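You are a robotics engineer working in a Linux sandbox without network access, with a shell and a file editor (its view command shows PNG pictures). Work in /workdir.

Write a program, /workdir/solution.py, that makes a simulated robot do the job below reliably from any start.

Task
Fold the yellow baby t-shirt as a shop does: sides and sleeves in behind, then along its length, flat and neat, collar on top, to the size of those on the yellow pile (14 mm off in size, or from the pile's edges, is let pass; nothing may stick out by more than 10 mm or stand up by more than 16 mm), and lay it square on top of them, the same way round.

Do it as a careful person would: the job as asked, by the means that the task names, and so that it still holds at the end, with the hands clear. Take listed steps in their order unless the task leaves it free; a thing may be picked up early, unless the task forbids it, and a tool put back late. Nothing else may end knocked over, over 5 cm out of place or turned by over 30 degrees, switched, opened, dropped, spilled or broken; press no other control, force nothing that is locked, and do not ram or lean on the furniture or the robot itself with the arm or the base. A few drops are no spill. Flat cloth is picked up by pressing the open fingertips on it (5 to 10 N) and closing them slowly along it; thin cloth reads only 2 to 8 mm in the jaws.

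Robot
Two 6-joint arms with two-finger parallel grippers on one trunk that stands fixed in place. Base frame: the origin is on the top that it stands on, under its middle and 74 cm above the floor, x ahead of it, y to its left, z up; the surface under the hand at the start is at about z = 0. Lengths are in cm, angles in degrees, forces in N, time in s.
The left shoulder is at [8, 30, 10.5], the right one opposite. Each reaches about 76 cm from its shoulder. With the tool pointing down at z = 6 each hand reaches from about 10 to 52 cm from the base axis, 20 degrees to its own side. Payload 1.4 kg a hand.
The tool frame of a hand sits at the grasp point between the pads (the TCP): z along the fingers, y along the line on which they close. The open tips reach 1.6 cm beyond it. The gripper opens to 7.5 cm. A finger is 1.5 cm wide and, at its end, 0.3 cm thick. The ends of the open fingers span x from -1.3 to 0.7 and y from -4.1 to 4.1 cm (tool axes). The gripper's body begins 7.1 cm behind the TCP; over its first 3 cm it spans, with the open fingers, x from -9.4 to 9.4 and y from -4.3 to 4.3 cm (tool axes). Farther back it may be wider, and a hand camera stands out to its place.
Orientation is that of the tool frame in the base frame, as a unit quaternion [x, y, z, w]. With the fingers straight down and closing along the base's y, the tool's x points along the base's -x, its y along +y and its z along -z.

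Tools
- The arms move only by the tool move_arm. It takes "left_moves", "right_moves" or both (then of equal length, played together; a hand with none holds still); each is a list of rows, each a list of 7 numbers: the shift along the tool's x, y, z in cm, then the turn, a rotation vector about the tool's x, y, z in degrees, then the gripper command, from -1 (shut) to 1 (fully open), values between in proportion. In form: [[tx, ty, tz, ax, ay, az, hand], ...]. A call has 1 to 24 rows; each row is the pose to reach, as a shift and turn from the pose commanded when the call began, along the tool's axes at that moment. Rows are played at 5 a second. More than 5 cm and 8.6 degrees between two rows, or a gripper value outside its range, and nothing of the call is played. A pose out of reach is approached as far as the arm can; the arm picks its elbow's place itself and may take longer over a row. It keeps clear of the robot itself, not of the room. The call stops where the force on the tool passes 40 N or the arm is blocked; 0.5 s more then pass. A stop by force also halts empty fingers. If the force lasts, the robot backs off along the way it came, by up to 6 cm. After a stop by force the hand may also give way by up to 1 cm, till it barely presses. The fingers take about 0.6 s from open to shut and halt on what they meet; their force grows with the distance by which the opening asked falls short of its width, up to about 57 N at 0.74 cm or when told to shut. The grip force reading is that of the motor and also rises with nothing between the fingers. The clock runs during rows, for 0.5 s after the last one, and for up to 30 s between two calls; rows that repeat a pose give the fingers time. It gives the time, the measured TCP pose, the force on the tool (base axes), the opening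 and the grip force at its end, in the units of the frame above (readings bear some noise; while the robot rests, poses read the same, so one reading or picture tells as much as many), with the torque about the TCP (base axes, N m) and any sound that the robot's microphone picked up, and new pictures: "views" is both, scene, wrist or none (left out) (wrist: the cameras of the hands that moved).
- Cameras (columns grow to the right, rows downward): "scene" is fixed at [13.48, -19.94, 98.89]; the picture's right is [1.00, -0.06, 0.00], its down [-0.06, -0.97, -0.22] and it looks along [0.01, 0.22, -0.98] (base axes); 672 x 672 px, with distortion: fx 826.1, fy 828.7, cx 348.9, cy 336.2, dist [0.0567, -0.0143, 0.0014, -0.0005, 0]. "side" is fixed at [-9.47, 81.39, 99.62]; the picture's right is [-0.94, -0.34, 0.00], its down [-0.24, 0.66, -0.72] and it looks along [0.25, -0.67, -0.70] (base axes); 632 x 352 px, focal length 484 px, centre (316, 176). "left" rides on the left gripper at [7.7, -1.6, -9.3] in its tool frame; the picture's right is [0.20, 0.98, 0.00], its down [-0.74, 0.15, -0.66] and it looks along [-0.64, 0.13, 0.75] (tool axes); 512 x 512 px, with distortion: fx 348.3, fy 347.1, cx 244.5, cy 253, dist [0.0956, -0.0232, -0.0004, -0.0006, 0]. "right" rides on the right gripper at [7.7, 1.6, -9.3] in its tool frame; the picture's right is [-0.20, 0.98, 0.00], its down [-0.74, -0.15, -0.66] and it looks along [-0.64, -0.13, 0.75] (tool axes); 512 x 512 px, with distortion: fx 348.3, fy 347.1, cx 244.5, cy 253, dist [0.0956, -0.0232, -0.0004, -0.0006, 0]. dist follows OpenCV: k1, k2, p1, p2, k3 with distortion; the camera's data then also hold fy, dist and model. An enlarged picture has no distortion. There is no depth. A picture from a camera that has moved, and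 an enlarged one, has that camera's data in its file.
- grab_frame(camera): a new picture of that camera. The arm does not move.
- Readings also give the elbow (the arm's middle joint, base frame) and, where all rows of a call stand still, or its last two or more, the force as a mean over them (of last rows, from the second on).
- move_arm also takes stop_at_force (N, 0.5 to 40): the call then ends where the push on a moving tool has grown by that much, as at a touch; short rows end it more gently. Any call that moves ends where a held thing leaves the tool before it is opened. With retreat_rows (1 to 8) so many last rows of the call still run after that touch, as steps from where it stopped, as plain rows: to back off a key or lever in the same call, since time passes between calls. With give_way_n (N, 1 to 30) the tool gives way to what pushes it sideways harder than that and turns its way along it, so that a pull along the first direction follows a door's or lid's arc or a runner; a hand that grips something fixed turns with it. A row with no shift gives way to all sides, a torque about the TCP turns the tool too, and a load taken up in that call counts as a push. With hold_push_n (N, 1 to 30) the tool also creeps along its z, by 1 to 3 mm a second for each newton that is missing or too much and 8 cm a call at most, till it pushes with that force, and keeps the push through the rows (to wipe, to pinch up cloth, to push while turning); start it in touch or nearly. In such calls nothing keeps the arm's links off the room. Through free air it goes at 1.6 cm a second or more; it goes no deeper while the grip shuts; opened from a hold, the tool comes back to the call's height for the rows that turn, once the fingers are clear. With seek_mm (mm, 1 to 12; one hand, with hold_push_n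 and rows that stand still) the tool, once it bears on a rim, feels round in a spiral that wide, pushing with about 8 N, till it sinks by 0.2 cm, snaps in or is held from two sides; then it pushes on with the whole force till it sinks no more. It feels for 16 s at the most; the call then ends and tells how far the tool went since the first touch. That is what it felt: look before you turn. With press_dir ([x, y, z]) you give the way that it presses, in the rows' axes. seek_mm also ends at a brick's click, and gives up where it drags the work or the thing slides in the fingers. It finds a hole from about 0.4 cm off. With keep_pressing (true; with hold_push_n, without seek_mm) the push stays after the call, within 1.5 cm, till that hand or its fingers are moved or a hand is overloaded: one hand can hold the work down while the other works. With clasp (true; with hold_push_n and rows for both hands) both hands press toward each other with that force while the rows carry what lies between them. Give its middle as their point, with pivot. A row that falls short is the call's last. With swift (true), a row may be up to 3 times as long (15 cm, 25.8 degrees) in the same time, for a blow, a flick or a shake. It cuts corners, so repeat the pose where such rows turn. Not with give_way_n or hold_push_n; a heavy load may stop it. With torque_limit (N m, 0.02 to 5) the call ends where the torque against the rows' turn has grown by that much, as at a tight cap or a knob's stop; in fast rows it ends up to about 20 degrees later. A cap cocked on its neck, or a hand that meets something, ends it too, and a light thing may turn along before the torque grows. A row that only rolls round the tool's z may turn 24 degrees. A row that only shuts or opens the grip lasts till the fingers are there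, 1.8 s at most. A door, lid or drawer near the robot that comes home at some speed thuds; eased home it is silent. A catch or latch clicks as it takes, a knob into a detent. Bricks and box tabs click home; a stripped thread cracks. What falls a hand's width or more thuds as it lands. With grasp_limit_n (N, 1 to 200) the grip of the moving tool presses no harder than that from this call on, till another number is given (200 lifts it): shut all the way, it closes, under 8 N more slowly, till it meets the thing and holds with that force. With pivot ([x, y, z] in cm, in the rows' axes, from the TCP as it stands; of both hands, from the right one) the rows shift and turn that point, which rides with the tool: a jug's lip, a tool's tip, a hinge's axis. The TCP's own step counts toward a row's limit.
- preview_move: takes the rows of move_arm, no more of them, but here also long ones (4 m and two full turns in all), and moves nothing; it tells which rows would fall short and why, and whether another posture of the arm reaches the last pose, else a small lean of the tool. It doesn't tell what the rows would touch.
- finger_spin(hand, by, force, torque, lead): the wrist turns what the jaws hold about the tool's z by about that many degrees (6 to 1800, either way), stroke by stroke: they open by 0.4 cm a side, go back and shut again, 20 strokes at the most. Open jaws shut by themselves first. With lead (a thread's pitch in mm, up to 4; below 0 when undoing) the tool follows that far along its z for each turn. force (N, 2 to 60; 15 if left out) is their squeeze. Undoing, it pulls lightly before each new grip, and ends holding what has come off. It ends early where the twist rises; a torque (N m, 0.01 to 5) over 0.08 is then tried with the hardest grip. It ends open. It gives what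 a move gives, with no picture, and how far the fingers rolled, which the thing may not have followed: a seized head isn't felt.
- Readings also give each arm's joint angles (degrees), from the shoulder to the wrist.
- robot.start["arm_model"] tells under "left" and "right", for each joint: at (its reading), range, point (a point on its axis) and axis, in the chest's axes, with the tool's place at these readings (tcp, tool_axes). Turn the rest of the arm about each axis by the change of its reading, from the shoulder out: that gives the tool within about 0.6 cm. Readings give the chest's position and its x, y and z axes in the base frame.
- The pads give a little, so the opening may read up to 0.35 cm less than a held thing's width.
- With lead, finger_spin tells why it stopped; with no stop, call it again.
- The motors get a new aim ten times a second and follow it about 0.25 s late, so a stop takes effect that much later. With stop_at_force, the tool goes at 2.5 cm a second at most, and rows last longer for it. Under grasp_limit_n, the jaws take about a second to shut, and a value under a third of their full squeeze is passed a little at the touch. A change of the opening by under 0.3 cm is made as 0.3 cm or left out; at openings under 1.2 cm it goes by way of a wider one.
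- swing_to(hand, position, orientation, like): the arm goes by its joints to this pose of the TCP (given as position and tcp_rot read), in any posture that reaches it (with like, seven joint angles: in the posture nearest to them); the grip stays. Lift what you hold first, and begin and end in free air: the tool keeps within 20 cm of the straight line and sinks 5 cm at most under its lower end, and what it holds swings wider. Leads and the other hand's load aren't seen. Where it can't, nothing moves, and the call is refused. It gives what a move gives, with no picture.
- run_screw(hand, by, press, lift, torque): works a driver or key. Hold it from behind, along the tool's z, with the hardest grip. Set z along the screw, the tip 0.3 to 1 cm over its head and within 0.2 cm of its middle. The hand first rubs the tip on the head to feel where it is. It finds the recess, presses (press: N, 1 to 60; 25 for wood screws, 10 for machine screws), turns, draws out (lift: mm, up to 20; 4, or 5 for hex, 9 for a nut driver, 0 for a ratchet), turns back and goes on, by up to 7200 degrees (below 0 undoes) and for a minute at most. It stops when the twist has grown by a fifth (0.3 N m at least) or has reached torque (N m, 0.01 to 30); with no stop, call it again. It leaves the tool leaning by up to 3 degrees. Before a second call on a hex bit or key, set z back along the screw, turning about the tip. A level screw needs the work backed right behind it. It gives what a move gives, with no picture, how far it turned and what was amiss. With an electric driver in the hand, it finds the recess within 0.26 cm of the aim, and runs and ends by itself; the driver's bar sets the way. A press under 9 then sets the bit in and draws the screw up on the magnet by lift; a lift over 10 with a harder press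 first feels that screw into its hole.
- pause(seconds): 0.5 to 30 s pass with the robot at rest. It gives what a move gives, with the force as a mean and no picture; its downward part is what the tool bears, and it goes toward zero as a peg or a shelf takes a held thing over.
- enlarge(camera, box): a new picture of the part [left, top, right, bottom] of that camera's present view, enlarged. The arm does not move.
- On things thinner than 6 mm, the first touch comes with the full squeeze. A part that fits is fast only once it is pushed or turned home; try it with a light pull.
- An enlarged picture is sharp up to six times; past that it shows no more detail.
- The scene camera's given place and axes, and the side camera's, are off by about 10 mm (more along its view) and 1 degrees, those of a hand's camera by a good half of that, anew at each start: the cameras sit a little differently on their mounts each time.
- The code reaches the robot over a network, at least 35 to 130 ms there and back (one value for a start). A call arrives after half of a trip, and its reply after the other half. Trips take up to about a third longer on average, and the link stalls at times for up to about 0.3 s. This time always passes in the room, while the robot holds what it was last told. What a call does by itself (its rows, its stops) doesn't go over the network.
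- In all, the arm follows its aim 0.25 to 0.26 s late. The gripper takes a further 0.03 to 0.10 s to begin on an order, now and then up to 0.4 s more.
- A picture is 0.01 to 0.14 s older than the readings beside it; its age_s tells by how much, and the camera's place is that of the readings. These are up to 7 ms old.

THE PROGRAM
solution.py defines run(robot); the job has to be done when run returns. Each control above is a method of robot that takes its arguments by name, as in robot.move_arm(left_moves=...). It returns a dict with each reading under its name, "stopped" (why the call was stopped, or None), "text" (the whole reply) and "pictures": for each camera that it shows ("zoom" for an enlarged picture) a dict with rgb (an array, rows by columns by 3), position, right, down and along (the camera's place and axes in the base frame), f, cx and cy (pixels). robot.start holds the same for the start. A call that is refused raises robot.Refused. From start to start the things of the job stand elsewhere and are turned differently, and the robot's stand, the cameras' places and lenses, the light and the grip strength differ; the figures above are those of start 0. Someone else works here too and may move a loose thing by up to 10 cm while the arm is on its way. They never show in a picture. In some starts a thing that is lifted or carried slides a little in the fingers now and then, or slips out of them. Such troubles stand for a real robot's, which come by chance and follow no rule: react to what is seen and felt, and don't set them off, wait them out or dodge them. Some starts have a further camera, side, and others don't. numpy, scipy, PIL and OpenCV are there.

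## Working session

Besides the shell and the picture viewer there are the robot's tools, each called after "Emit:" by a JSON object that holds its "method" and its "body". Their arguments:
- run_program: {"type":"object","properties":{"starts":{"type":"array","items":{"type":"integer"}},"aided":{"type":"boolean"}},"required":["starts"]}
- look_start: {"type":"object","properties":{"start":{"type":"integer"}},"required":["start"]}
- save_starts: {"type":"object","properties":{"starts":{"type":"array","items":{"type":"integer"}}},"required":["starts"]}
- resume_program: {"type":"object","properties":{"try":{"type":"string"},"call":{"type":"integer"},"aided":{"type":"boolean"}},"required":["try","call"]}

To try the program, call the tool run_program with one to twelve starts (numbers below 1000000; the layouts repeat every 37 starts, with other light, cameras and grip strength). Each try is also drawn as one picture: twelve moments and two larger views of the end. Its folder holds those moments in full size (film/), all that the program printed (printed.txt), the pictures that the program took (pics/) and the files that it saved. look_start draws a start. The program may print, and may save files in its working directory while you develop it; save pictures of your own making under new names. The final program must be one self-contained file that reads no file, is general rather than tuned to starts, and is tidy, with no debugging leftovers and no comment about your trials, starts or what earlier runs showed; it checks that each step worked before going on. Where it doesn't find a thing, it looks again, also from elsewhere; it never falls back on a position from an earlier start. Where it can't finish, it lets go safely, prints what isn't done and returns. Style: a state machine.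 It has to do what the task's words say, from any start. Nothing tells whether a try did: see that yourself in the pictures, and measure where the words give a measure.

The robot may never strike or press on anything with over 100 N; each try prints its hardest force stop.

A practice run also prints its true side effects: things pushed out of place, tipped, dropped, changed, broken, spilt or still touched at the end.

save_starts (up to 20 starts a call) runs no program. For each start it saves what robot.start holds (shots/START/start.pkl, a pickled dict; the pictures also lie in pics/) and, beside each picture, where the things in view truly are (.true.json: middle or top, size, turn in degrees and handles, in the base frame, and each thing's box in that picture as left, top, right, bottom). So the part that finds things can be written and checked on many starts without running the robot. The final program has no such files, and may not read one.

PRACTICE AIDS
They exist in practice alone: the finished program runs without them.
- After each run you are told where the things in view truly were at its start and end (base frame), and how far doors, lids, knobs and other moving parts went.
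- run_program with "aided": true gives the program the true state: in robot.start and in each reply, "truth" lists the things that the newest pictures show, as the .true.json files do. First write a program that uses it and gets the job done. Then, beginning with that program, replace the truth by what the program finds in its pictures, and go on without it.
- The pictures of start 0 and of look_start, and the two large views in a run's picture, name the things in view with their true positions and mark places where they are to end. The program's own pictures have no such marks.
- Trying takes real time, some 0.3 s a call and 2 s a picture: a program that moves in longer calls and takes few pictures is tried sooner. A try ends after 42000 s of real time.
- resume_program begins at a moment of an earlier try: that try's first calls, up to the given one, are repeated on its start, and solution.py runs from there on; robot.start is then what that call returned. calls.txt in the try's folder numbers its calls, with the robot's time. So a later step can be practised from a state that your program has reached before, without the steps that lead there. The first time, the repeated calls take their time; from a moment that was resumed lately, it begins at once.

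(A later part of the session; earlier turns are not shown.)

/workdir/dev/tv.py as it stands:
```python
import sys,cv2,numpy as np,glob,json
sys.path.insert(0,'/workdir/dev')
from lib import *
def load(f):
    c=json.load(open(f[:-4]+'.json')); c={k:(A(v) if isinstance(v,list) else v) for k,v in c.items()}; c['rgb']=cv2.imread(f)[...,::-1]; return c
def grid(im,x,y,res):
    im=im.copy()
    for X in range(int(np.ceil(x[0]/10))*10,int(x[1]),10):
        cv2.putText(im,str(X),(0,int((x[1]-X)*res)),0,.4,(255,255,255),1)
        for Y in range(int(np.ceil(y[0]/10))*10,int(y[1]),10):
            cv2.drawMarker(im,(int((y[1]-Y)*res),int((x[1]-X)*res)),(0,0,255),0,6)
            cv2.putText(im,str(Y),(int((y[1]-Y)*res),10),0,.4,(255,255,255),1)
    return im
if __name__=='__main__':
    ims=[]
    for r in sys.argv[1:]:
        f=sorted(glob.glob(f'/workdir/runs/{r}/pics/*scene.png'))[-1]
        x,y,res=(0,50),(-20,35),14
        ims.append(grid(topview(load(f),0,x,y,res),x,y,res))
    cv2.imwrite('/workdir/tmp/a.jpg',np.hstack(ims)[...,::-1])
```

```bash
cd /workdir && cat dev/h.py && cat dev/p.py
```

```text
"""dev harness round src/motion.py"""
import sys,os,time,pickle; sys.path[:0]=['/workdir/src','/workdir/dev']
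from motion import *
from lib import project,topview,rigid2
from tv import grid
A=np.array
REF=[[21.0, 5.8, 0.2], [18.4, 2.6, 0.2], [28.9, -4.2, 0.2], [13.4, -1.0, 1.2],[16.7, 9.4, 0.3]]
def startno(): return int(os.getcwd().split('start')[-1].split('_')[0]) if 'start' in os.getcwd() else 0
def variant():
    import fcntl
    with open('/workdir/tmp/queue','r+') as f:
        fcntl.flock(f,fcntl.LOCK_EX); L=f.read().split('\n'); f.seek(0); f.truncate(); f.write('\n'.join(L[1:]))
    print('variant',L[0]); return eval('dict('+L[0]+')')
class Proxy:
    def __init__(s,robot): s._r=robot; s.start=robot.start; s.Refused=robot.Refused; s.calls=0; s.truth=robot.start.get('truth')
    def __getattr__(s,n):
        def f(**k):
            r=getattr(s._r,n)(**k); s.calls+=1
            if r.get('truth'): s.truth=r['truth']
            return r
        return f
class Dev(Motion):
    def __init__(s,robot,state=None):
        s.f=open('log.txt','w',buffering=1); s.t0=time.time(); s.mem={}; s.start=startno(); s.tag=''
        if not state: return super().__init__(Proxy(robot))
        s.robot=Proxy(robot); d=pickle.load(open('/workdir/runs/'+state+'.pkl','rb')); s.robot.calls,s.robot.truth=d.pop('calls'),d.pop('truth'); s.__dict__.update(d)
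    def log(s,*a): print(*a,file=s.f)
    def save(s,name):
        s.log('SAVE',name,s.robot.calls); pickle.dump(dict({k:getattr(s,k) for k in('arm','aim','grip','reading','mem','pile')},calls=s.robot.calls,truth=s.robot.truth),open(name+'.pkl','wb'))
    def things(s): t=s.robot.truth; return t['things'] if isinstance(t,dict) else t
    def shirt(s): return next((x for x in s.things() if x['name'].startswith('yellow baby')),None)
    def plan(s,paths):
        t=time.process_time(); p=super().plan(paths); s.log(f'  plan cost={p.cost:.1f} clash={p.clash:.1f} cpu={time.process_time()-t:.1f}'); return p
    def send(s,nodes,**k):
        try: super().send(nodes,**k)
        except Trouble as e: s.log('TROUBLE',e,[l for l in s.reading['text'].split('\n') if 'reach' in l]); raise
        finally:
            s.log(f"{s.tag} #{s.robot.calls} t={s.reading['time_s']} w={time.time()-s.t0:.0f}",*[f"| {h[0]} {s.tip(h).round(1)} d={(s.tip(h)-s.aim[h][:3]).round(1)} {s.aim[h][3:].round()} o={s.opening(h)}" for h in nodes])
    def cam(s,c):
        if c not in s.mem: s.mem[c]={k:v for k,v in s.robot.grab_frame(camera=c)['pictures'][c].items() if k!='rgb'}
        return s.mem[c]
    def zoom(s,name,c,half=24,z=0):
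        cam=s.cam('scene'); u=project(cam,A([[c[0]+i*half,c[1]+j*half,z] for i in(-1,1) for j in(-1,1)])); m=project(cam,at(c,z))[0]; r=min(335,np.linalg.norm(u[0]-u[1])*.58)
        m=np.clip(m,r,672-r); p=s.robot.enlarge(camera='scene',box=[int(v) for v in(*(m-r),*(m+r))])['pictures']['zoom']
        x,y,res=(c[0]-half,c[0]+half),(c[1]-half,c[1]+half),300/half
        cv2.imwrite(name+'.jpg',grid(topview(p,z,x,y,res),x,y,res)[...,::-1])
        x=s.shirt() if s.robot.truth else None
        if x: s.log('   truth',name,*[f'{k}={x[k]}'.replace(' ','') for k in('centre','top_z','own_corners','neck','lies_open','corners') if k in x])
    def sideview(s,name,c,half=15):
        cam=s.cam('side'); m=project(cam,A(c,float))[0]; r=min(170,half*cam['f']/distance(c,cam['position'])); m=np.clip(m,r,[632-r,352-r])
        cv2.imwrite(name+'.jpg',cv2.resize(s.robot.enlarge(camera='side',box=[int(v) for v in(*(m-r),*(m+r))])['pictures']['zoom']['rgb'],(600,600))[...,::-1])
    def approach(s,tracks,z=-.8,lean=None):
        """tracks: hand -> [(point,jaws), stops...]"""
        paths={}
        for h,t in tracks.items():
            p,j=t[0]
            l=lean[h] if lean else (0,0); paths[h]=[Stop(at(p,9),j,FREE,l),Stop(at(p,max(z,0)+3.3),j,TOUCH,l),Stop(at(p,z),j,TOUCH,l,speed=9)]+list(t[1:])
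        return s.plan(paths)
    def pinch(s,plan,op=4,over=1):
        hands=list(plan.nodes); s.tag='down'; s.play(plan,2,opening=op); todo=hands
        for k in range(3):
            s.tag='close'; s.shift({h:[0,0,-.03*(over>1)*over] for h in todo},rows=over,opening=0,over=over)
            s.log('PINCH',k,over,*[(h,s.opening(h)) for h in todo])
            todo=[h for h in todo if s.opening(h)<.1]
            if not todo: return
            s.tag='retry'; s.shift({h:[0,0,2.5] for h in todo},rows=2); s.shift({h:[0,0,0] for h in todo},opening=op+1); s.shift({h:[0,0,-2.8] for h in todo},rows=3)
        raise Trouble('pinch')
    def release(s,op=3,hands=HANDS):
        s.tag='open'; s.shift({h:[0,0,0] for h in hands},opening=op)
    def park(s,hands=HANDS,up=7):
        s.tag='park'; s.go({h:[Stop(s.aim[h][:3]+[0,0,up],s.aim[h][3]+90,HOLD),Stop([27,SIDE[h]*42,14],None)] for h in hands})
from h import *
LAY=pickle.load(open('/workdir/tmp/lay.pkl','rb'))
def setup(b):
    sh=b.shirt(); T,th=rigid2(REF,sh['own_corners']+[sh['neck']]); L=LAY[b.start%37]
    d=1 if abs(th)>90 else -1; py=L['pile'][1]; b.pile=at(L['pile'],6)
    b.mem.update(d=d,yc=min(0,py-33) if d>0 else max(0,py+33),pile=L['pile'],pyaw=L['yaw'])
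    return T,th
def pass1(b,T,th,end_jaws=0,zr=1.5,shake=0,dry=False,xs=((16,38),(46,23))):
    d,yc=b.mem['d'],b.mem['yc']; cuffs=[(T([32,-3.6]),40+th),(T([11.6,-.7]),th)]
    cuffs=dict(zip(HANDS,cuffs if d>0 else cuffs[::-1])); x0,x1=xs[d<0]
    tr={}
    for h,(p,j) in cuffs.items():
        y=lambda w:yc+SIDE[h]*w
        mid=.5*p+.5*A([26 if d>0 else 32,y(16)])
        tr[h]=[(p,j),Stop(at(p,5),j,HOLD),Stop(at(mid,15),None),Stop([26 if d>0 else 36,y(17.7),28],None),Stop([x0,y(17.5),22],end_jaws),Stop([x0+d*6,y(17.7),11],end_jaws,HOLD),Stop([x1-d*3,y(17.7),3],end_jaws,HOLD),Stop([x1,y(17.7),zr],end_jaws,HOLD)]
    plan=b.approach(tr)
    if dry: return plan
    b.pinch(plan); b.tag='lay'; b.play(plan,5)
    if shake:
        b.send({h:b.aim[h]+np.outer([1,1,0,0,1,1,0,0,0,0],[4.5,0,0,0,0,0]) for h in HANDS})
    b.play(plan); b.release(3.5); b.park()
def page(b,over=15,lift=0,op=4,zr=1.0,inset=(1.8,1.3),dry=False):
    d,yc=b.mem['d'],b.mem['yc']; sh=b.shirt(); C=A(sh['own_corners'])[:,:2]
    hem=sorted(C[:2],key=lambda p:-p[1]); lat=unit(hem[0]-hem[1]); up=A([lat[1],-lat[0]])*d
    G={h:hem[i]+up*inset[0]-SIDE[h]*lat*inset[1] for i,h in enumerate(HANDS)}; m=(G['left']+G['right'])/2
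    R=19.5; crease=m+up*R; w=distance(*G.values())/2+.2; xe=10.5 if d>0 else 49
    tr={}
    for h in HANDS:
        s=SIDE[h]*lat*w
        arc=lambda a,e=0:at(crease+s-up*(R+e)*np.cos(np.radians(a)),zr+(R+e)*np.sin(np.radians(a)))
        back=lambda a,e=0:A([xe+d*(1.5+R-(R+e)*np.cos(np.radians(a))),yc+SIDE[h]*w,zr+(R+e)*np.sin(np.radians(a))]); j=bearing(lat)
        tr[h]=[(G[h],j)]+[Stop(arc(a,e),j,HOLD) for a,e in((30,0),(60,0),(90,lift/2),(90+over,lift))]+[Stop(back(a,e),90,HOLD) for a,e in((80,lift),(55,lift/3),(25,0),(0,1.5))]
    plan=b.approach(tr)
    if dry: return plan
    b.pinch(plan,op); b.tag='page'; b.play(plan); b.release(3); b.park()
def safe(f):
    def run(robot):
        try: f(robot)
        except Trouble as e: print('TROUBLE',e)
    return run
def pass1b(b,T,th,end_jaws=0,zt=10.5,back=10,dry=False):
    d,yc=b.mem['d'],b.mem['yc']; cuffs=[(T([32,-3.6]),40+th),(T([11.6,-.7]),th)]
    cuffs=dict(zip(HANDS,cuffs if d>0 else cuffs[::-1])); x0=33 if d>0 else 24
    tr={}
    for h,(p,j) in cuffs.items():
        y=lambda w:yc+SIDE[h]*w
        mid=.5*p+.5*A([28,y(16)])
        tr[h]=[(p,j),Stop(at(p,5),j,HOLD),Stop(at(mid,15),None),Stop([x0,y(17.7),26],None),Stop([x0-d*3,y(17.7),20],end_jaws),Stop([x0-d*14,y(17.7),zt+2],end_jaws,HOLD),
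          Stop([x0-d*14,y(17.7),zt],end_jaws,HOLD,speed=8),Stop([x0-d*(14-back*.7),y(17.7),zt*.6],end_jaws,HOLD,speed=15),Stop([x0-d*(14-back*1.2),y(17.7),2.5],end_jaws,HOLD,speed=15)]
    plan=b.approach(tr)
    if dry: return plan
    b.pinch(plan); b.tag='lay'; b.play(plan); b.release(3.5); b.park()
def shoulders(b,G,jaws,op=4,zr=1.2,flip=True,top=32,x1=None,dry=False):
    d,yc=b.mem['d'],b.mem['yc']; w=distance(*G.values())/2+.3; x1=x1 or (41 if d>0 else 17); tr={}
    for h in HANDS:
        y=yc+SIDE[h]*w; p=G[h]; x0=x1-d*(28 if top>25 else 14)
        tr[h]=[(p,jaws[h]),Stop(at(p,6),jaws[h],HOLD),Stop([.5*p[0]+.5*x0,y,top*.75],0,FREE),Stop([x0+d*3,y,top],0,FREE),Stop([x0,y,top-2],0,FREE),Stop([x0+d*abs(x1-x0)*.55,y,top*.55],0,HOLD),Stop([x1-d*3,y,4],0,HOLD),Stop([x1,y,zr],0,HOLD,speed=12)]
    plan=b.approach(tr)
    if dry: return plan
    b.pinch(plan,op); b.tag='shoulders'; b.play(plan); b.release(3); b.park()
def shoulder_points(b):
    sh=b.shirt(); C=sorted(A(sh['own_corners'])[2:,:2],key=lambda p:-p[1]); n=A(sh['neck'][:2]); lat=unit(C[0]-C[1])
    return {h:n+unit(C[i]-n)*10.5 for i,h in enumerate(HANDS)},{h:bearing(lat)+90 for h in HANDS}

class Frame:
    def __init__(s,o,up): s.o=A(o[:2],float); s.up=unit(up[:2]); s.lat=A([-s.up[1],s.up[0]]); s.lat*=np.sign(s.lat[1]); s.a=bearing(s.up)
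    def __call__(s,l,u,z=0): return at(s.o+l*s.lat+u*s.up,z)
    def inv(s,p): p=A(p[:2])-s.o; return A([p@s.lat,p@s.up])
def hemframe(b):
    C=A(b.shirt()['own_corners'])[:,:2]; hem=sorted(C[:2],key=lambda p:-p[1]); lat=unit(hem[0]-hem[1])
    return Frame((hem[0]+hem[1])/2,A([lat[1],-lat[0]])*b.mem['d'])
def unflap(b,w=14.7,inn=5.3,drag=3,op=4.5,top=11,tilt=0,dry=False):
    F=hemframe(b); un=F.inv(b.shirt()['neck'])[1]; uc=(33+un)/2; u0=un+inn; R=uc-u0; b.log('neck',un,'crease',uc); tr={}
    for h in HANDS:
        l=SIDE[h]*w; e=SIDE[h]*(w+.6); L=lambda k:-F.up*k*tilt
        tr[h]=[(F(l,u0)[:2],F.a),Stop(F(l,u0+1,4),F.a,HOLD),Stop(F(e,uc-1,top-1),F.a,HOLD),Stop(F(e,uc+R*.7,top),F.a,HOLD,L(.5)),Stop(F(e,uc+R+drag*.6,5),F.a,HOLD,L(1)),Stop(F(e,uc+R+drag+1,1.2),F.a,HOLD,L(1),speed=12)]
    plan=b.approach(tr)
    if dry: return plan
    b.pinch(plan,op); b.tag='unflap'; b.play(plan,5); b.sideview('m',F(0,uc+3,6),22); b.play(plan); b.release(3); b.park()

def pass1u(b,T,th,xh=None,travel=25,zr=1.5,dry=False,w=17.6):
    """lay face up, flap underneath. xh: where the hem is to end"""
    d,yc=b.mem['d'],b.mem['yc']; cuffs=[(T([32,-3.6]),40+th),(T([11.6,-.7]),th)]
    cuffs=dict(zip(HANDS,cuffs if d>0 else cuffs[::-1])); xh=xh or (41 if d>0 else 21); x1=xh-d*22; x0=x1+d*travel
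    tr={}
    for h,(p,j) in cuffs.items():
        y=yc+SIDE[h]*w; top=A([36 if d>0 else 24,y]); mid=.5*p+.5*top
        tr[h]=[(p,j),Stop(at(p,5),j,HOLD),Stop(at(mid,15),None),Stop(at(top,27),None),Stop([x0,y,23],0),Stop([x0-d*travel*.45,y,13],0,HOLD),Stop([x1+d*2.5,y,3],0,HOLD,speed=16),Stop([x1,y,zr],0,HOLD,speed=12)]
    plan=b.approach(tr)
    if dry: return plan
    b.pinch(plan); b.tag='lay'; b.play(plan,5); b.play(plan); b.release(3.5); b.park()
def turn(b,xc=None,drag=2,op=4,zr=1.0,inset=(1.8,1.3),R=19.7,incl=20,dry=False):
    d=b.mem['d']; F=hemframe(b); F=Frame(F.o,-F.up); C=A(b.shirt()['own_corners'])[:,:2]; w=distance(C[0],C[1])/2-inset[1]
    xc=xc or (32 if d>0 else 29); yc=b.mem['yc']; G=Frame([xc,yc],A([-d,0.])); tr={}
    for h in HANDS:
        l=SIDE[h]*(11.3+.2); arc=lambda a,k=1,e=0:G(l,e-R*k*np.cos(np.radians(a)),zr+R*k*np.sin(np.radians(a)))
        p=F(SIDE[h]*w,inset[0])
        tr[h]=[(p[:2],F.a+90),Stop(p+[0,0,2.5],F.a+90,HOLD),Stop(arc(incl),90,HOLD,speed=15)]+[Stop(arc(a,k,e),90,HOLD) for a,k,e in((50,.97,0),(90,.93,0),(130,.97,0),(160,1,drag/2))]+[Stop(arc(180,1,drag),90,HOLD,speed=12)]
    plan=b.approach(tr)
    if dry: return plan
    b.pinch(plan,op); b.tag='turn'; b.play(plan); b.release(3); b.park()

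# ---- folds
import vision as V, draw
FLAT=V.Pattern(('hem',(0,0),(12.5,0)),('side',(12.5,0),(12.9,19.7)),('pit',(12.9,19.7),(16.3,19.3)),('cuff',(16.3,19.3),(20.1,25.2)),('sleeve',(20.1,25.2),(13.2,29.6)),('shoulder',(13.2,29.6),(6.2,32.1)),('collar',(6.2,32.1),(4.4,33.8)),('collar',(4.4,33.8),(0,32.8)))
def truthframe(b):
    sh=b.shirt(); C=A(sh['own_corners'])[:,:2]; o=(C[0]+C[1])/2
    return V.Frame(o,bearing(A(sh['neck'][:2])-o))
def snap(b,name,F,half=20,along=17,lines=True):
    """top view about the shirt"""
    c=F.point(0,along); cam=b.cam('scene'); u=project(cam,A([[c[0]+i*half,c[1]+j*half,0] for i in(-1,1) for j in(-1,1)])); m=project(cam,at(c,0))[0]; r=min(335,np.linalg.norm(u[0]-u[1])*.6)
    m=np.clip(m,r,672-r); p=b.robot.enlarge(camera='scene',box=[int(v) for v in(*(m-r),*(m+r))])['pictures']['zoom']
    v=V.View(p); off=b.mem.get('off',np.zeros(2)); v=v.moved(np.r_[off,0,0,0,0]); n=500
    U,L=np.meshgrid(np.linspace(along+half,along-half,n),np.linspace(half,-half,n),indexing='ij'); px=v.pixels(np.dstack([F.point(L,U),np.full(U.shape,b.mem.get('z',.6))])).astype(np.float32)
    im=cv2.remap(v.rgb,px,None,cv2.INTER_CUBIC); P=lambda l,u:(int((half-l)*n/2/half),int((along+half-u)*n/2/half))
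    for l in(-8.15,0,8.15):
        for u in(0,8,16,25,33.8): cv2.drawMarker(im,P(l,u),(0,0,255),cv2.MARKER_CROSS,9)
    cv2.imwrite(name+'.jpg',im[...,::-1]); x=b.shirt() if b.robot.truth else None
    if x: b.log('   truth',name,x['top_z'],[F.local(c[:2]).round(1).tolist() for c in x['own_corners']+[x['neck']]],{k:v for k,v in x.items() if k not in('own_corners','neck','corners','box','name','top_z')})
    return v
def fitflat(b):
    F=truthframe(b); v=V.View(b.robot.grab_frame(camera='scene')['pictures']['scene']); sh=min(V.Map([v]).shapes(),key=lambda s:distance(s.centre,F.point(0,17)))
    t=time.process_time(); G=FLAT.fit(sh); b.log('fit',G.origin,G.angle,'truth',F.origin,F.angle,'share',FLAT.share(sh,G),time.process_time()-t)
    b.mem['off']=F.origin-G.origin; b.mem['F']=V.Frame(F.origin,G.angle); return b.mem['F']
def sweep(b,plan,inward,op,stay=1.):
    """close with the inner finger standing still"""
    b.tag='down'; b.play(plan,2,opening=op); b.tag='close'
    b.shift({h:np.r_[inward[h]*op/2*stay,0] for h in plan.nodes},rows=2,opening=0,over=2); b.log('PINCH',*[(h,b.opening(h)) for h in plan.nodes])
def foldtrack(edge,target,bite,op,stay,zr,tilt=0,hk=.8,extra=0):
    """edge point goes to target"""
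    v=unit(target-edge); j=bearing(v); R=distance(edge,target)/2; c=(edge+target)/2
    start=edge+v*(bite-op/2); g=start+v*op/2*stay; r=R-1
    end=target-v*1+v*extra
    return [(start,j),Stop(at(g+v*.25*r,.45*r*hk+.5),j,HOLD,speed=12),Stop(at(c,r*hk+.8),j,HOLD,v*tilt*.4,speed=15),Stop(at(c+.7*(end-c),.6*r*hk+zr*.7),j,HOLD,v*tilt*.8,speed=15),Stop(at(end,zr),j,(4,4,2),v*tilt,speed=10)],v
def fold(b,moves,op=4,stay=1.,bite=3.2,zr=1.2,tilt=0,extra=0,hk=.8,rel=2.5,park=True):
    tr,inward={},{}
    for h,(e,t) in moves.items(): tr[h],inward[h]=foldtrack(e,t,bite,op,stay,zr,tilt,hk,extra)
    plan=b.approach(tr); sweep(b,plan,inward,op,stay); b.tag='fold'; b.play(plan); b.release(rel,list(moves))
    if park: b.park(list(moves))
    else: b.shift({h:[0,0,6] for h in moves},rows=2)
def wrist(b,name,h,half=95):
    pic=b.reading['pictures'].get(h) or b.robot.grab_frame(camera=h)['pictures'][h]; v=V.View(pic); u=v.pixels(b.tip(h)).astype(int)
    box=[int(x) for x in(max(0,u[0]-half),max(0,u[1]-half),min(512,u[0]+half),min(512,u[1]+half))]
    cv2.imwrite(name+'.jpg',cv2.resize(b.robot.enlarge(camera=h,box=box)['pictures']['zoom']['rgb'],(500,500))[...,::-1])
def flip(b,h,edge,target,mode,name,op=3,bite=1.5,stay=1.,t0=0,t1=0,zr=1.2,hk=.8,grip=1.,rel=2.5,wipe=0,press=.8):
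    v=unit(target-edge); j=bearing(v)+90*(mode=='across'); R=distance(edge,target)/2; c=(edge+target)/2; r=R-grip; end=target-v*grip
    T=TOUCH if mode!='across' else (4,40,10); Hd=(1,2,2)
    if mode=='scoop':
        s,k=np.sin(np.radians(t0)),np.cos(np.radians(t0)); off=at(v*k*op/2,s*op/2); a=at(edge-v*1.5,-press)+off; g=at(edge+v*bite,-press)+off
        pre=[Stop(a+[0,0,9],j),Stop(a+[0,0,3],j,T,v*t0),Stop(a,j,T,v*t0,speed=9),Stop(g,j,T,v*t0,speed=7)]; close=-off*stay
    else:
        g=at(edge+v*(bite-op/2*(mode=='along')),-press); pre=[Stop(g+[0,0,9],j),Stop(g+[0,0,3.3],j,T,v*t0),Stop(g,j,T,v*t0,speed=9)]; close=np.r_[v*op/2*stay*(mode=='along'),0]
    L=lambda k:v*(t0*(1-k)-t1*k)
    plan=b.plan({h:pre+[Stop(at(c-v*r*.65,.6*r*hk+.5),j,Hd,L(.2),speed=12),Stop(at(c,r*hk+.8),j,Hd,L(.5),speed=15),Stop(at(c+.7*(end-c),.6*r*hk+zr*.7),j,Hd,L(.85),speed=15),Stop(at(end,zr),j,Hd,L(1),speed=10)]})
    n=len(pre); b.tag='down'; b.play(plan,n-1,opening=op); b.tag='close'; b.shift({h:close},rows=2,opening=0,over=2); b.log('PINCH',name,mode,b.opening(h))
    b.tag='flip'; b.play(plan,n); wrist(b,name+'1',h); b.play(plan); b.release(rel,[h])
    if wipe: b.shift({h:np.r_[v*wipe,0]},rows=3)
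    b.go({h:[Stop(b.aim[h][:3]+np.r_[v*1.5,5],j,HOLD,L(.4))]}); wrist(b,name+'2',h,130)

def fliptrack(edge,target,mode,op=3,bite=1.5,t0=0,t1=0,zr=1.2,hk=.8,grip=1.,press=.8,stay=1.,drift=0):
    v=unit(target-edge); j=bearing(v)+90*(mode=='across'); R=distance(edge,target)/2; c=(edge+target)/2; r=R-grip; end=target-v*grip
    T=TOUCH if mode!='across' else (4,40,6); Hd=(1,1,1)
    g=at(edge+v*(bite-op/2*(mode=='along')),-press); pre=[Stop(g+[0,0,9],j),Stop(g+[0,0,3.3],j,T,v*t0),Stop(g,j,T,v*t0,speed=9)]; close=np.r_[v*op/2*stay*(mode=='along'),0]
    L=lambda k:v*(t0*(1-k)-t1*k)
    return pre+[Stop(at(c-v*r*.65,.65*r*hk+.5),j,Hd,L(.2),speed=12),Stop(at(c,r*hk+.8),j,Hd,L(.5),speed=15),Stop(at(c+.7*(end-c),.65*r*hk+zr*.7),j,Hd,L(.85),speed=15),Stop(at(end,zr),j,Hd,L(1),speed=10),Stop(at(end+v*1.5,zr+5),j,HOLD,L(.4))],close
def flips(b,moves,mode,op=3,rel=2.5,look=None,**k):
    tr,cl={},{}
    for h,(e,t) in moves.items(): tr[h],cl[h]=fliptrack(e,t,mode,op,**k)
    plan=b.plan(tr); b.tag='down'; b.play(plan,2,opening=op); b.tag='close'; b.shift(cl,rows=2,opening=0,over=2); b.log('PINCH',mode,*[b.opening(h) for h in tr])
    b.tag='flip'
    if look: b.play(plan,4); look()
    b.play(plan,6); b.release(rel,list(tr)); b.play(plan)
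def away(b,hands=HANDS): b.tag='away'; b.go({h:[Stop([27,SIDE[h]*42,14],None)] for h in hands})
def tuck(b,P,v0,Q,v,H=13.5,L=12,drag=4,op=3.5,zr=1.5,zl=3,tilt=15,dry=False,look=None,rel=2.5,taut=.3,across=False,splay=0,z=-.8):
    """P,Q: hand -> pinch and final crease points; v0,v: toward the flap"""
    j0,j=bearing(v0)+90*across,bearing(v)+90*across; m=sum(Q.values())/len(Q); tr={}; Hd=(1,.6,.3)
    for h in P:
        q=Q[h]+taut*unit(Q[h]-m)-v*1.2; p=P[h]
        tr[h]=[(p,j0),Stop(at(p-v0*1.5,5),j0,Hd,speed=14),Stop(at(q-v*(L+drag),H),j,Hd if H<20 else (1,.1,.1)),Stop(at(q-v*(L*.6+drag),H*.55),j,Hd,speed=18),Stop(at(q-v*(drag+2),zl+.5),j,Hd,-v*tilt*.5,speed=15),Stop(at(q,zr),j,Hd,-v*tilt,speed=10),Stop(at(q+v*1.5,zr+5),j,HOLD)]
        for st in tr[h][2:]: st.lean=st.lean-splay*unit(Q[h]-m)
        tr[h][1].lean=-splay*unit(p-sum(P.values())/2)
    plan=b.approach(tr,z,{h:tr[h][1].lean for h in P})
    if dry: return plan
    b.pinch(plan,op); b.tag='tuck'
    if look: b.play(plan,4); look()
    b.play(plan,7); b.release(rel,list(P)); b.play(plan); away(b,list(P))
def sidetuck(b,F,G,s,hemhand,c=8.5,**k):
    U={hemhand:1.3,OTHER[hemhand]:30}
    return tuck(b,{h:F.point(s*c,U[h]) for h in HANDS},s*F.left,{h:G.point(s*c,U[h]) for h in HANDS},s*G.left,**k)
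def endtuck(b,F,G,u=16,w=6.3,**k):
    return tuck(b,{h:F.point(G.side(h)*w,u) for h in HANDS},-F.up,{h:G.point(G.side(h)*w,u) for h in HANDS},-G.up,**{**dict(H=17.5,L=15,drag=3,op=4,zr=2.2,zl=4),**k})
def centred(c,a): return V.Frame(A(c)-17*heading(a),a)

def carry(b,h,edge,a0,op=4.5,bite=1.2,drag=1.,zr=8.,dry=False,look=None,tilt=10,length=17.5,top=25.5):
    """edge: middle of the crease; a0: collar direction"""
    a1=b.mem['pyaw']+90; v=-heading(a1); E=A(b.mem['pile'][:2])+v*8.9; q=E-v*1.2; p=edge+heading(a0)*bite; turn=wrap(a1-a0); T=q-v*(length-1.5+drag)
    tr=[(p,a0),Stop(at(p+heading(a0)*2,6),a0,HOLD,speed=12),Stop(at(p+heading(a0)*11,19),a0,LOOSE,speed=15),Stop(at((p+T)/2+[3,0],top+2),a0+turn/2,LOOSE,speed=15),Stop(at(T,top+1.5),a1,HOLD,speed=12),Stop(at(T,top-1.5),a1,HOLD,speed=6),
        Stop(at(q-v*(8+drag),17.5),a1,HOLD,speed=10),Stop(at(q-v*2.5,zr+2.5),a1,HOLD,-v*tilt*.5,speed=10),Stop(at(q,zr),a1,HOLD,-v*tilt,speed=8),Stop(at(q-v*1,zr+5),a1,HOLD),Stop(at(q-v*10,zr+10),a1,LOOSE)]
    plan=b.approach({h:tr},-1.)
    if dry: return plan
    b.pinch(plan,op); b.tag='carry'; b.play(plan,6)
    if look: look()
    b.play(plan,10); b.release(3,[h]); b.play(plan)
def zig(b,F,G,across=True,w=6.5,u=29.3,op=4,z0=0,splay=0,dry=False,look=None,sides=None,short=.5,z=-1.2):
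    """strip in frame F -> packet in frame G (collar at along 33.8)"""
    tr={}; j0,j=F.angle+90*across,G.angle+90*across; lean={}; S=u-1.3
    for h in HANDS:
        s=G.side(h); p=F.point(s*w,u); Q=lambda a,z:at(G.point(s*(w-.6*across),a),z0+z); L=-s*G.left*splay; lean[h]=-s*F.left*splay; Hd=(1,.3,.3); hem=32-short
        tr[h]=[(p,j0),Stop(at(p-F.up*1,6),j0,Hd,lean[h],speed=14),Stop(at(.5*(p-F.up*8)+.5*Q(hem,0)[:2],21),j0+wrap(j-j0)/2,LOOSE,L),Stop(Q(hem+1.5,S+2),j,LOOSE,L,speed=14),Stop(Q(hem+1.5,S+1.5),j,LOOSE,L,speed=1),
               Stop(Q(hem-2,S-1),j,LOOSE,L,speed=10),Stop(Q(16,S-15.5),j,Hd,L,speed=14),Stop(Q(21,S-17),j,Hd,L,speed=14),Stop(Q(u-3,7),j,Hd,L-G.up*8,speed=12),Stop(Q(u,2.4),j,Hd,L-G.up*10,speed=9),Stop(Q(u+1,8),j,HOLD,L)]
    plan=b.approach(tr,z,lean)
    if dry: return plan
    b.pinch(plan,op); b.tag='zig'; b.play(plan,6)
    if look: look('m',6+10)
    b.play(plan,8)
    if look: look('n',6)
    b.play(plan,11); b.release(op); b.play(plan); away(b)
def packet(c,a): return V.Frame(A(c)-24.9*heading(a),a)
```

```bash
cd /workdir && cat src/vision.py; cat dev/row.py; ls runs | sed 's/_start.*//' | sort -u | tail -8; ls runs/027_start0 runs/028_start0 runs/030_start0
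```

```text
from motion import *

# ---------------------------------------------------------------- pictures

UNSEEN, TABLE, CLOTH, OTHER_THING, GREY = range(5)
FINGER_POINT = np.array([.6, .15, 1.6])
CLOTH_HEIGHT = .4


def colour_labels(rgb):
    """Sort pixels by their hue, with the wood of the table as the colour reference."""
    smooth = cv2.GaussianBlur(rgb.astype(np.float32), (0, 0), 1)
    red, green, blue = np.log(smooth + 4).transpose(2, 0, 1)
    cold, warm = green - red, green - blue
    dim = smooth.max(2) < .42 * np.percentile(smooth.max(2), 75)
    off_wood = cold + .45 * warm + .075
    wood = ~dim & (cold < -.1) & (warm > .1) & (warm < .55) & (np.abs(off_wood) < .13)
    wood_warm = .3
    if wood.mean() > .05:
        off_wood, wood_warm = off_wood - np.median(off_wood[wood]), np.median(warm[wood])
    labels = np.full(cold.shape, OTHER_THING, np.uint8)
    labels[(warm > .05) & (off_wood > -.08) & ((off_wood < .065) | (cold < -.14))] = TABLE
    labels[(np.hypot(cold, warm) < .13) | dim] = GREY
    labels[(warm > .37 + wood_warm / 2) & (off_wood > .1) & (cold < -.06) & (smooth.max(2) > 30)] = CLOTH
    return labels


class View:
    """A picture with its camera."""

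    def __init__(self, picture):
        self.rgb, self.position = picture["rgb"], np.array(picture["position"], float)
        self.axes = np.array([picture["right"], picture["down"], picture["along"]], float)
        self.lens = np.array([[picture["f"], 0, picture["cx"]], [0, picture.get("fy", picture["f"]), picture["cy"]],
                              [0, 0, 1]], float)
        self.dist = np.array(picture.get("dist", np.zeros(5)), float)
        self.labels = colour_labels(self.rgb)

    def moved(self, change, pivot=None):
        """The view with its camera shifted (cm) and turned (degrees) about a point."""
        other, turn = copy.copy(self), Rotation.from_rotvec(change[3:], degrees=True)
        pivot = self.position if pivot is None else pivot
        other.position, other.axes = pivot + turn.apply(self.position - pivot) + change[:3], turn.apply(self.axes)
        return other

    def pixels(self, points):
        local = (points - self.position) @ self.axes.T
        flat = local[..., :2] / np.maximum(local[..., 2:], 1e-3)
        square = np.minimum((flat ** 2).sum(-1, keepdims=True), 2)
        flat = flat * (1 + self.dist[0] * square + self.dist[1] * square ** 2)
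        return flat * np.diag(self.lens)[:2] + self.lens[:2, 2]

    def rays(self, pixels):
        flat = cv2.undistortPoints(np.array(pixels, float).reshape(-1, 1, 2), self.lens, self.dist)[:, 0]
        return np.c_[flat, np.ones(len(flat))]

    def ground(self, rays, height):
        """Where rays meet a level plane."""
        rays = rays @ self.axes
        return self.position[:2] + rays[:, :2] * (height - self.position[2]) / np.minimum(rays[:, 2:], -.05)


def fingertip_pixel(view, expected):
    """The point of the dark finger that reaches up into a wrist picture near the expected pixel."""
    left, top = np.maximum(np.round(expected).astype(int) - [45, 45], 0)
    patch = cv2.GaussianBlur(view.rgb[top:top + 130, left:left + 90].max(2), (0, 0), 1)
    dark = patch < (np.percentile(patch[:40], 30) + np.percentile(patch[90:], 15)) / 2
    parts = ndimage.label(dark)[0]
    rows, columns = np.nonzero(parts == np.argmax(np.bincount(parts[-1], minlength=2)[1:]) + 1)
    if len(rows) < 400 or rows.min() < 3:
        return None
    return np.array([left + columns[rows <= rows.min() + 2].mean(), top + rows.min()])


def mount_error(view, position, rotation, opening):
    """How far a wrist camera sits from its given place, in its own axes, told by the fingertips."""
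    tips = position + rotation.apply((FINGER_POINT + [0, opening / 2, 0]) * [[1, 1, 1], [1, -1, 1]])
    seen = [fingertip_pixel(view, pixel) for pixel in view.pixels(tips)]
    if any(pixel is None for pixel in seen):
        return None
    fit = optimize.least_squares(lambda shift: np.r_[
        (view.pixels(tips - shift @ view.axes) - seen).ravel() / 2, shift / .6], np.zeros(3))
    return fit.x if fit.cost < 15 else None


# ---------------------------------------------------------------- the table from above

CELL = .2
GRID = np.stack(np.meshgrid(np.arange(-8, 64, CELL), np.arange(-68, 68, CELL), indexing="ij"), -1)


def cells(points):
    return np.moveaxis((np.asarray(points)[..., :2] - GRID[0, 0]) / CELL, -1, 0)


def look_up(grid, points, order=0):
    return ndimage.map_coordinates(grid, cells(points), order=order, mode="nearest")


def disc(radius):
    return cv2.getStructuringElement(cv2.MORPH_ELLIPSE, (2 * round(radius / CELL) + 1,) * 2)


def grown(mask, radius):
    return cv2.dilate(mask.astype(np.uint8), disc(radius)) > 0


def shrunk(mask, radius):
    return ~grown(~mask, radius)


class Map:
    """Labels and colours on a level plane; each view fills in what is still hidden."""

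    def __init__(self, views, height=CLOTH_HEIGHT):
        self.height, self.labels = height, np.full(GRID.shape[:2], UNSEEN, np.uint8)
        self.rgb = np.zeros((*GRID.shape[:2], 3), np.uint8)
        for view in views:
            self.add(view)

    def add(self, view):
        points = np.dstack([GRID, np.full(GRID.shape[:2], self.height)])
        pixels = view.pixels(points).astype(np.float32)
        labels = cv2.remap(view.labels, pixels, None, cv2.INTER_NEAREST)
        labels[np.linalg.norm(GRID - view.position[:2], axis=-1) > 2.2 * (view.position[2] - self.height)] = UNSEEN
        hidden = grown(shrunk(np.isin(self.labels, (UNSEEN, GREY)), 2.5), 3)
        fill = (self.labels == UNSEEN) | (hidden & ~np.isin(labels, (UNSEEN, GREY)))
        self.labels[fill] = labels[fill]
        self.rgb[fill] = cv2.remap(view.rgb, pixels, None, cv2.INTER_LINEAR)[fill]

    def shapes(self):
        """The pieces of yellow cloth, largest first; a print on them counts as cloth."""
        cloth = grown(shrunk(self.labels == CLOTH, .2), .2)
        plain = grown(shrunk((self.labels == TABLE) & ~grown(cloth, .2), .4), .6)
        parts, count = ndimage.label(~plain & ~cloth & (self.labels != UNSEEN))
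        small = np.bincount(parts.ravel()) * CELL ** 2 < 70
        prints = small[parts] & shrunk(grown(cloth, 4), 4)
        parts, count = ndimage.label(ndimage.binary_fill_holes(cloth | grown(shrunk(prints, .2), .4) & ~plain))
        areas = np.bincount(parts.ravel()) * CELL ** 2
        return [Shape(parts == i, self) for i in np.argsort(-areas[1:]) + 1 if areas[i] > 60]


class Shape:
    """One piece of cloth on a map."""

    def __init__(self, mask, table):
        self.mask, self.map = mask, table
        self.area, self.centre = mask.sum() * CELL ** 2, GRID[mask].mean(0)
        self.gap = cv2.GaussianBlur(CELL * np.where(mask, .5 - ndimage.distance_transform_edt(mask),
                                                    ndimage.distance_transform_edt(~mask) - .5), (0, 0), 1)
        contour = max(cv2.findContours(mask.astype(np.uint8), cv2.RETR_EXTERNAL, cv2.CHAIN_APPROX_NONE)[0], key=len)
        ring = ndimage.gaussian_filter1d(GRID[contour[:, 0, 1], contour[:, 0, 0]], 1.5, axis=0, mode="wrap")
        along = np.r_[0, np.cumsum(np.linalg.norm(np.diff(ring, axis=0), axis=1))]
        ring = np.array([np.interp(np.arange(0, along[-1], .25), along, column) for column in ring.T]).T
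        tangent = bearing(np.roll(ring, -2, 0) - np.roll(ring, 2, 0))
        self.outward = heading(tangent - 90)
        self.outline = ring + CELL / 2 * self.outward
        self.hidden = grown(shrunk(np.isin(table.labels, (UNSEEN, GREY)) & ~mask, .6), 1.2)
        self.seen = ~look_up(self.hidden, self.outline)

    def gaps(self, points):
        """Distance outside the outline; below zero inside."""
        return look_up(self.gap, points, 1)

    def farthest(self, direction):
        return self.outline[np.argmax(self.outline @ direction)]

    def print_frame(self):
        """Where the print shows, and which way is up by it: the duck sits above blue waves."""
        red, green, blue = np.log(self.map.rgb + 4.).transpose(2, 0, 1)
        spots = shrunk(self.mask, .4) & (green > np.median(green[self.mask]) - .5)
        pale = spots & (green - blue < .45 * np.median((green - blue)[self.mask]))
        white = shrunk(pale & (green > np.median(green[self.mask]) + .08), .2)
        waves = pale & (green < np.median(green[self.mask]) + .05) & (red - green < .04) & ~grown(white, .6)
        if white.sum() * CELL ** 2 < .5:
            return None
        centre = GRID[white].mean(0)
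        below = GRID[waves].mean(0) if waves.sum() * CELL ** 2 > .3 else self.centre
        return Frame(centre, bearing(centre - below))

    def straight_run(self, start, step, longest=10):
        """How far the outline goes on straight from one of its points."""
        points = np.take(self.outline, start + step * np.arange(2, 4 * longest + 1), axis=0, mode="wrap")
        for count in range(4, len(points)):
            if np.abs((points[:count] - points[0]) @ heading(bearing(points[count] - points[0]) + 90)).max() > .5:
                break
        return (count + 2) / 4

    def cuffs(self):
        """Corners with a stitch line along a short end and a long straight side: (score, corner, end, side)."""
        ring, shade = self.outline, np.log(self.map.rgb[..., :2].sum(2) + 10.)
        bend = wrap(bearing(np.roll(ring, -6, 0) - ring) - bearing(ring - np.roll(ring, 6, 0)))
        found = []
        for i in np.flatnonzero((bend == ndimage.maximum_filter1d(bend, 11, mode="wrap")) & (bend > 40) & self.seen):
            for step in (1, -1):
                end, side = (unit(ring[(i + far) % len(ring)] - ring[(i + near) % len(ring)])
                             for near, far in ((2 * step, 9 * step), (-2 * step, -14 * step)))
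                inward = heading(bearing(end) + 90 * step)
                depths, runs = np.meshgrid(np.arange(.5, 2.6, .1), np.arange(.4, 2.2, .2))
                valley = 0
                for skew in (-.25, 0, .25):
                    spots = (ring[(i + 2 * step) % len(ring)] + runs[..., None] * end
                             + (depths + skew * (runs - 1.3))[..., None] * inward)
                    profile = look_up(shade, spots, 1)
                    dips = np.minimum(profile[:, :-8], profile[:, 8:]) - profile[:, 4:-4]
                    valley = max(valley, np.percentile(dips, 25, axis=0).max())
                score = ((.2 + min(valley / .06, 1)) * (min(self.straight_run(i, -step), 8) / 8) ** 2
                         * (1 if self.straight_run(i, step) < 9 else .3) * (1 if abs(end @ side) < .6 else .3))
                found.append((score, ring[i], end, side))
        return found

    def both_cuffs(self, frame):
        """The likeliest cuff far out on each side of a frame, its left one first."""
        found, pair = self.cuffs(), []
        for sign in (1, -1):
            widest = (sign * frame.local(self.outline)[:, 0]).max()
            pair.append(max(found, key=lambda c: (c[0] + .1) * np.exp((sign * frame.local(c[1])[0] - widest) / 4)))
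        return pair


# ---------------------------------------------------------------- fitting outlines

class Frame:
    """Coordinates on the table: across to the left, and along toward the collar."""

    def __init__(self, origin, angle):
        self.origin, self.angle = np.array(origin, float), float(angle)
        self.up, self.left = heading(angle), heading(angle + 90)

    def point(self, across, along):
        return self.origin + np.multiply.outer(across, self.left) + np.multiply.outer(along, self.up)

    def local(self, points):
        return (np.asarray(points) - self.origin) @ np.array([self.left, self.up]).T

    def side(self, hand):
        """The sign of across on this hand's side."""
        return SIDE[hand] * np.sign(self.left[1])


class Pattern:
    """A symmetric outline, from named edges of its left half that run from the hem to the collar."""

    def __init__(self, *edges):
        points, normals, names = [], [], []
        for name, start, end in edges:
            count = max(2, round(distance(start, end) / .8))
            points += list(np.linspace(start, end, 2 * count + 1)[1::2])
            normals += [heading(bearing(np.subtract(end, start)) - 90)] * count
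            names += [name] * count
        self.points, self.normals = (np.vstack([half, np.multiply(half, [-1, 1])]) for half in (points, normals))
        self.names = np.array(names * 2)

    def misses(self, shape, frame):
        """How far each point of the pattern lies outside the cloth."""
        return shape.gaps(frame.point(*self.points.T))

    def fit(self, shape, angles=np.arange(0, 360, 10), trusted=None):
        """The frame in which the pattern, or its trusted edges, best matches the cloth."""
        use = np.isin(self.names, trusted or self.names)
        points, normals = self.points[use], self.normals[use]
        shifts = np.stack(np.meshgrid(*[np.arange(-12, 12.1, 1.2)] * 2), -1).reshape(-1, 1, 2)
        trials = []
        for angle in angles:
            frame = Frame(shape.centre, angle)
            frame = Frame(frame.point(*-self.points.mean(0)), angle)
            outer, inner = (frame.point(*(points + depth * normals)[::2].T) + shifts for depth in (1, -1))
            miss = np.abs(look_up(shape.gap, outer) - 1) + np.abs(look_up(shape.gap, inner) + 1)
            cost = np.where(look_up(shape.hidden, outer), 2, np.minimum(miss, 4)).mean(1)
            trials.append((cost.min(), *(frame.origin + shifts[np.argmin(cost), 0]), angle))

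        def misses(pose):
            spots = Frame(pose[:2], pose[2]).point(*points.T)
            return np.r_[np.where(look_up(shape.hidden, spots), .6, shape.gaps(spots)), (pose - guess) / 30]

        fits = []
        for _, *guess in sorted(trials)[:3]:
            pose = np.array(guess)
            for scale in (1, .4):
                fit = optimize.least_squares(misses, pose, loss="cauchy", f_scale=scale, x_scale=[1, 1, 4])
                pose = fit.x
            fits.append((fit.cost, *pose))
        _, x, y, angle = min(fits)
        return Frame((x, y), angle)

    def share(self, shape, frame, names=None, side=0, within=1.3):
        """The share of the visible points of some edges that lie on the outline."""
        use = np.isin(self.names, names or self.names) & (side * self.points[:, 0] >= 0)
        use &= ~look_up(shape.hidden, frame.point(*self.points.T))
        return np.mean(np.abs(self.misses(shape, frame)[use]) < within) if use.any() else 0


def register(view, tip, shape, reach, search):
    """Lay a wrist view over a shape: the corrected view, its shift at the fingertips, and how well it fits."""
    height = shape.map.height
    cloth = ndimage.binary_fill_holes(cv2.morphologyEx((view.labels == CLOTH).astype(np.uint8), cv2.MORPH_OPEN,
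                                                       np.ones((5, 5), np.uint8)))
    bare = cv2.erode(((view.labels != GREY) & ~cloth).astype(np.uint8), np.ones((7, 7), np.uint8)) > 0
    edge = cloth & ~ndimage.binary_erosion(cloth, border_value=1) & ndimage.binary_dilation(bare, iterations=7)
    lattice = np.zeros_like(cloth)
    lattice[4::9, 4::9] = True

    def rays_of(mask, every=1):
        pixels = np.argwhere(mask)[::every, ::-1]
        rays = view.rays(pixels) if len(pixels) else np.zeros((0, 3))
        return rays[np.linalg.norm(view.ground(rays, height) - tip[:2], axis=1) < reach]

    edges, inside, outside = rays_of(edge, 3), rays_of(cloth & lattice), rays_of(bare & lattice)
    if len(edges) < 20:
        return view, np.zeros(2), 0
    shifts = np.stack(np.meshgrid(*[np.arange(-search, search + .1, .5)] * 2), -1).reshape(-1, 1, 2)
    cost = .01 * (shifts[:, 0] ** 2).sum(1) / search
    for rays, low, high, sign in ((edges, -1.5, 1.5, 1), (inside, 0, 1.5, 1), (outside, -1.5, 0, 1)):
        if len(rays):
            spots = view.ground(rays, height) + shifts
            miss = np.abs(np.clip(look_up(shape.gap, spots), low, high))
            cost = cost + np.where(look_up(shape.hidden, spots), .4 * (low < 0 < high), miss).mean(1)
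    change = np.r_[shifts[np.argmin(cost), 0], 0, 0, 0, 0]
    guess, spread = change.copy(), np.array([1, 1, .4, 3, 3, 3])
    edges = edges[~look_up(shape.hidden, view.moved(change, tip).ground(edges, height))]
    if len(edges) < 20:
        return view, np.zeros(2), 0
    weights = np.sqrt(40 / len(edges))

    def misses(change):
        return shape.gaps(view.moved(change, tip).ground(edges, height))

    for scale in (.8, .3):
        change = optimize.least_squares(lambda c: np.r_[
            weights * np.sign(misses(c)) * np.sqrt(np.log1p((misses(c) / scale) ** 2)), (c - guess) / spread],
            change, x_scale=spread).x
    return view.moved(change, tip), change[:2], np.mean(np.abs(misses(change)) < .4)
import sys,cv2,numpy as np,glob,os
# row.py RUN names... : the pictures that exist, side by side
T=[]
for r in sorted(glob.glob(f'/workdir/runs/{sys.argv[1]}*'),key=lambda r:int(r.split('start')[-1].split('_')[0])):
    for n in sys.argv[2:]:
        if os.path.exists(f'{r}/{n}.jpg'):
            s=int(os.environ.get('S',380)); im=cv2.resize(cv2.imread(f'{r}/{n}.jpg'),(s,s),interpolation=cv2.INTER_AREA); cv2.putText(im,r.split('start')[-1]+n,(4,20),0,.7,(0,0,255),2); T.append(im)
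T=T or [np.zeros((20,20,3),np.uint8)]; c=min(len(T),int(os.environ.get('C',4))); T+=[0*T[0]]*(-len(T)%c)
cv2.imwrite('/workdir/tmp/a.jpg',np.vstack([np.hstack(T[i:i+c]) for i in range(0,len(T),c)]),[1,92])
023
024
025
026
027
028
029
030
runs/027_start0:
a.jpg
b.jpg
calls.txt
film
film.png
log.txt
pics
printed.txt
s3.pkl
s4.pkl
solution.py

runs/028_start0:
c.jpg
calls.txt
d.jpg
e.jpg
film
film.png
log.txt
m.jpg
n.jpg
pics
printed.txt
s5.pkl
solution.py

runs/030_start0:
c.jpg
calls.txt
film
film.png
log.txt
m.jpg
ms.jpg
n.jpg
ns.jpg
pics
printed.txt
s5.pkl
solution.py
```

View /workdir/start0/pics/000_scene.png

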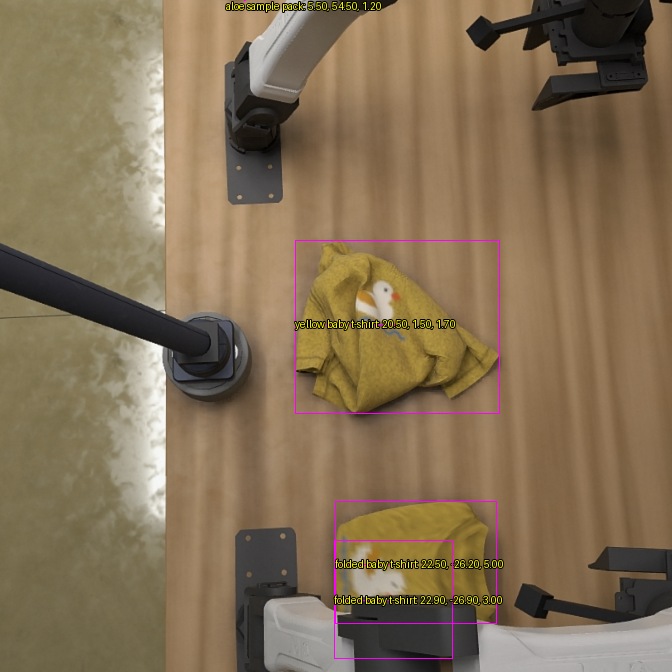

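```bash
cd /workdir && S=420 C=4 python3 dev/row.py 027 a b && cp tmp/a.jpg tmp/a1.jpg && S=420 C=4 python3 dev/row.py 028 m c && python3 -c "
import cv2,numpy as np
a=cv2.imread('tmp/a1.jpg');b=cv2.imread('tmp/a.jpg');cv2.imwrite('tmp/a.jpg',np.hstack([a,b]))"; cat runs/028_start0/log.txt | cut -c1-400 | head -30
```

```text
  plan cost=21.3 clash=-1.0 cpu=0.5
down #32 t=90.6 w=12 | l [34.6  7.8  0.3] d=[ 0.1 -0.1  1.5] [ 25. -14.  -6.] o=4.45 | r [22.6  2.9  0.5] d=[0.2 0.6 1.7] [25. 14.  6.] o=4.47
close #33 t=96.2 w=72 | l [34.2  7.9  0.4] d=[-0.3 -0.1  1.6] [ 25. -14.  -6.] o=0.42 | r [22.8  2.9  0.4] d=[0.5 0.6 1.6] [25. 14.  6.] o=0.38
PINCH 0 1 ('left', 0.42) ('right', 0.38)
tuck #34 t=98.9 w=98 | l [32.9 20.5 19.7] d=[-0.4 -0.2 -0.3] [ 5. 14. -6.] o=0.4 | r [19.7 19.4 19.2] d=[ 0.4 -0.1 -0.8] [ 5. 51. 31.] o=0.38
tuck #37 t=102.0 w=125 | l [34.7  2.1  2.5] d=[-0.2  0.3  0.3] [ 5. -0.  6.] o=0.4 | r [21.   0.9  2.2] d=[ 0.   0.3 -0. ] [-10.  38.   0.] o=0.38
open #38 t=102.9 w=133 | l [34.9  1.9  2.4] d=[-0.   0.1  0.2] [ 5. -0.  6.] o=2.5 | r [21.   0.7  2. ] d=[-0.   0.1 -0.2] [-10.  38.   0.] o=2.48
open #39 t=104.3 w=141 | l [35.   0.3  6.8] d=[-0.1 -0.  -0.4] [ 5. -7. -9.] o=2.5 | r [21.1 -1.1  7.2] d=[-0.  -0.2 -0. ] [ 5. 31. -7.] o=2.48
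  plan cost=0.3 clash=-1.7 cpu=0.2
away #40 t=107.0 w=144 | l [27.1 42.1 14.1] d=[0.1 0.1 0.1] [30.  2.  1.] o=2.5 | r [ 27.1 -42.   14.2] d=[0.1 0.  0.2] [-30.   2.  -1.] o=2.48
   truth c 4.8 [[-6.7, 21.2], [7.2, 30.8], [3.8, 29.3], [-5.6, 29.8], [0.8, 32.7]] {'centre': [26.5, 8.3, 1.7], 'lies_open': 0.34}
SAVE s5 41
  plan cost=30.4 clash=-0.7 cpu=0.3
down #43 t=114.6 w=160 | r [28.   1.4  0.4] d=[0.  0.2 1.4] [170.   0.   0.] o=4.5
close #44 t=116.3 w=180 | r [28.8  2.5  0.5] d=[0.9 1.3 1.5] [170.   0.   0.] o=0.35
PINCH 0 1 ('right', 0.35)
carry #46 t=122.6 w=245 | r [ 31.8 -26.   26.9] d=[-0.   0.  -0.1] [91. 28.  4.] o=0.35
carry #48 t=126.6 w=295 | r [ 15.1 -26.3   8.2] d=[0.3 0.  0.2] [ 61. -14.  -8.] o=0.35
open #49 t=132.2 w=360 | r [ 15.1 -26.3   8.1] d=[0.3 0.  0.1] [ 61. -14.  -8.] o=3.05
open #50 t=134.3 w=374 | r [ 24.7 -26.4  17.8] d=[-0.1 -0.2 -0.2] [76. 18. 10.] o=3.05
  plan cost=1.0 clash=-1.7 cpu=0.1
away #51 t=135.7 w=375 | r [ 26.8 -42.   13.9] d=[-0.2  0.  -0.1] [90.  2. -1.] o=3.05
   truth d 10.3 [[0.6, 30.4], [8.0, 26.5], [9.5, 25.0], [0.7, 28.4], [6.8, 29.6]] {'centre': [19.5, -22.4, 6.9], 'lies_open': 0.29}
```

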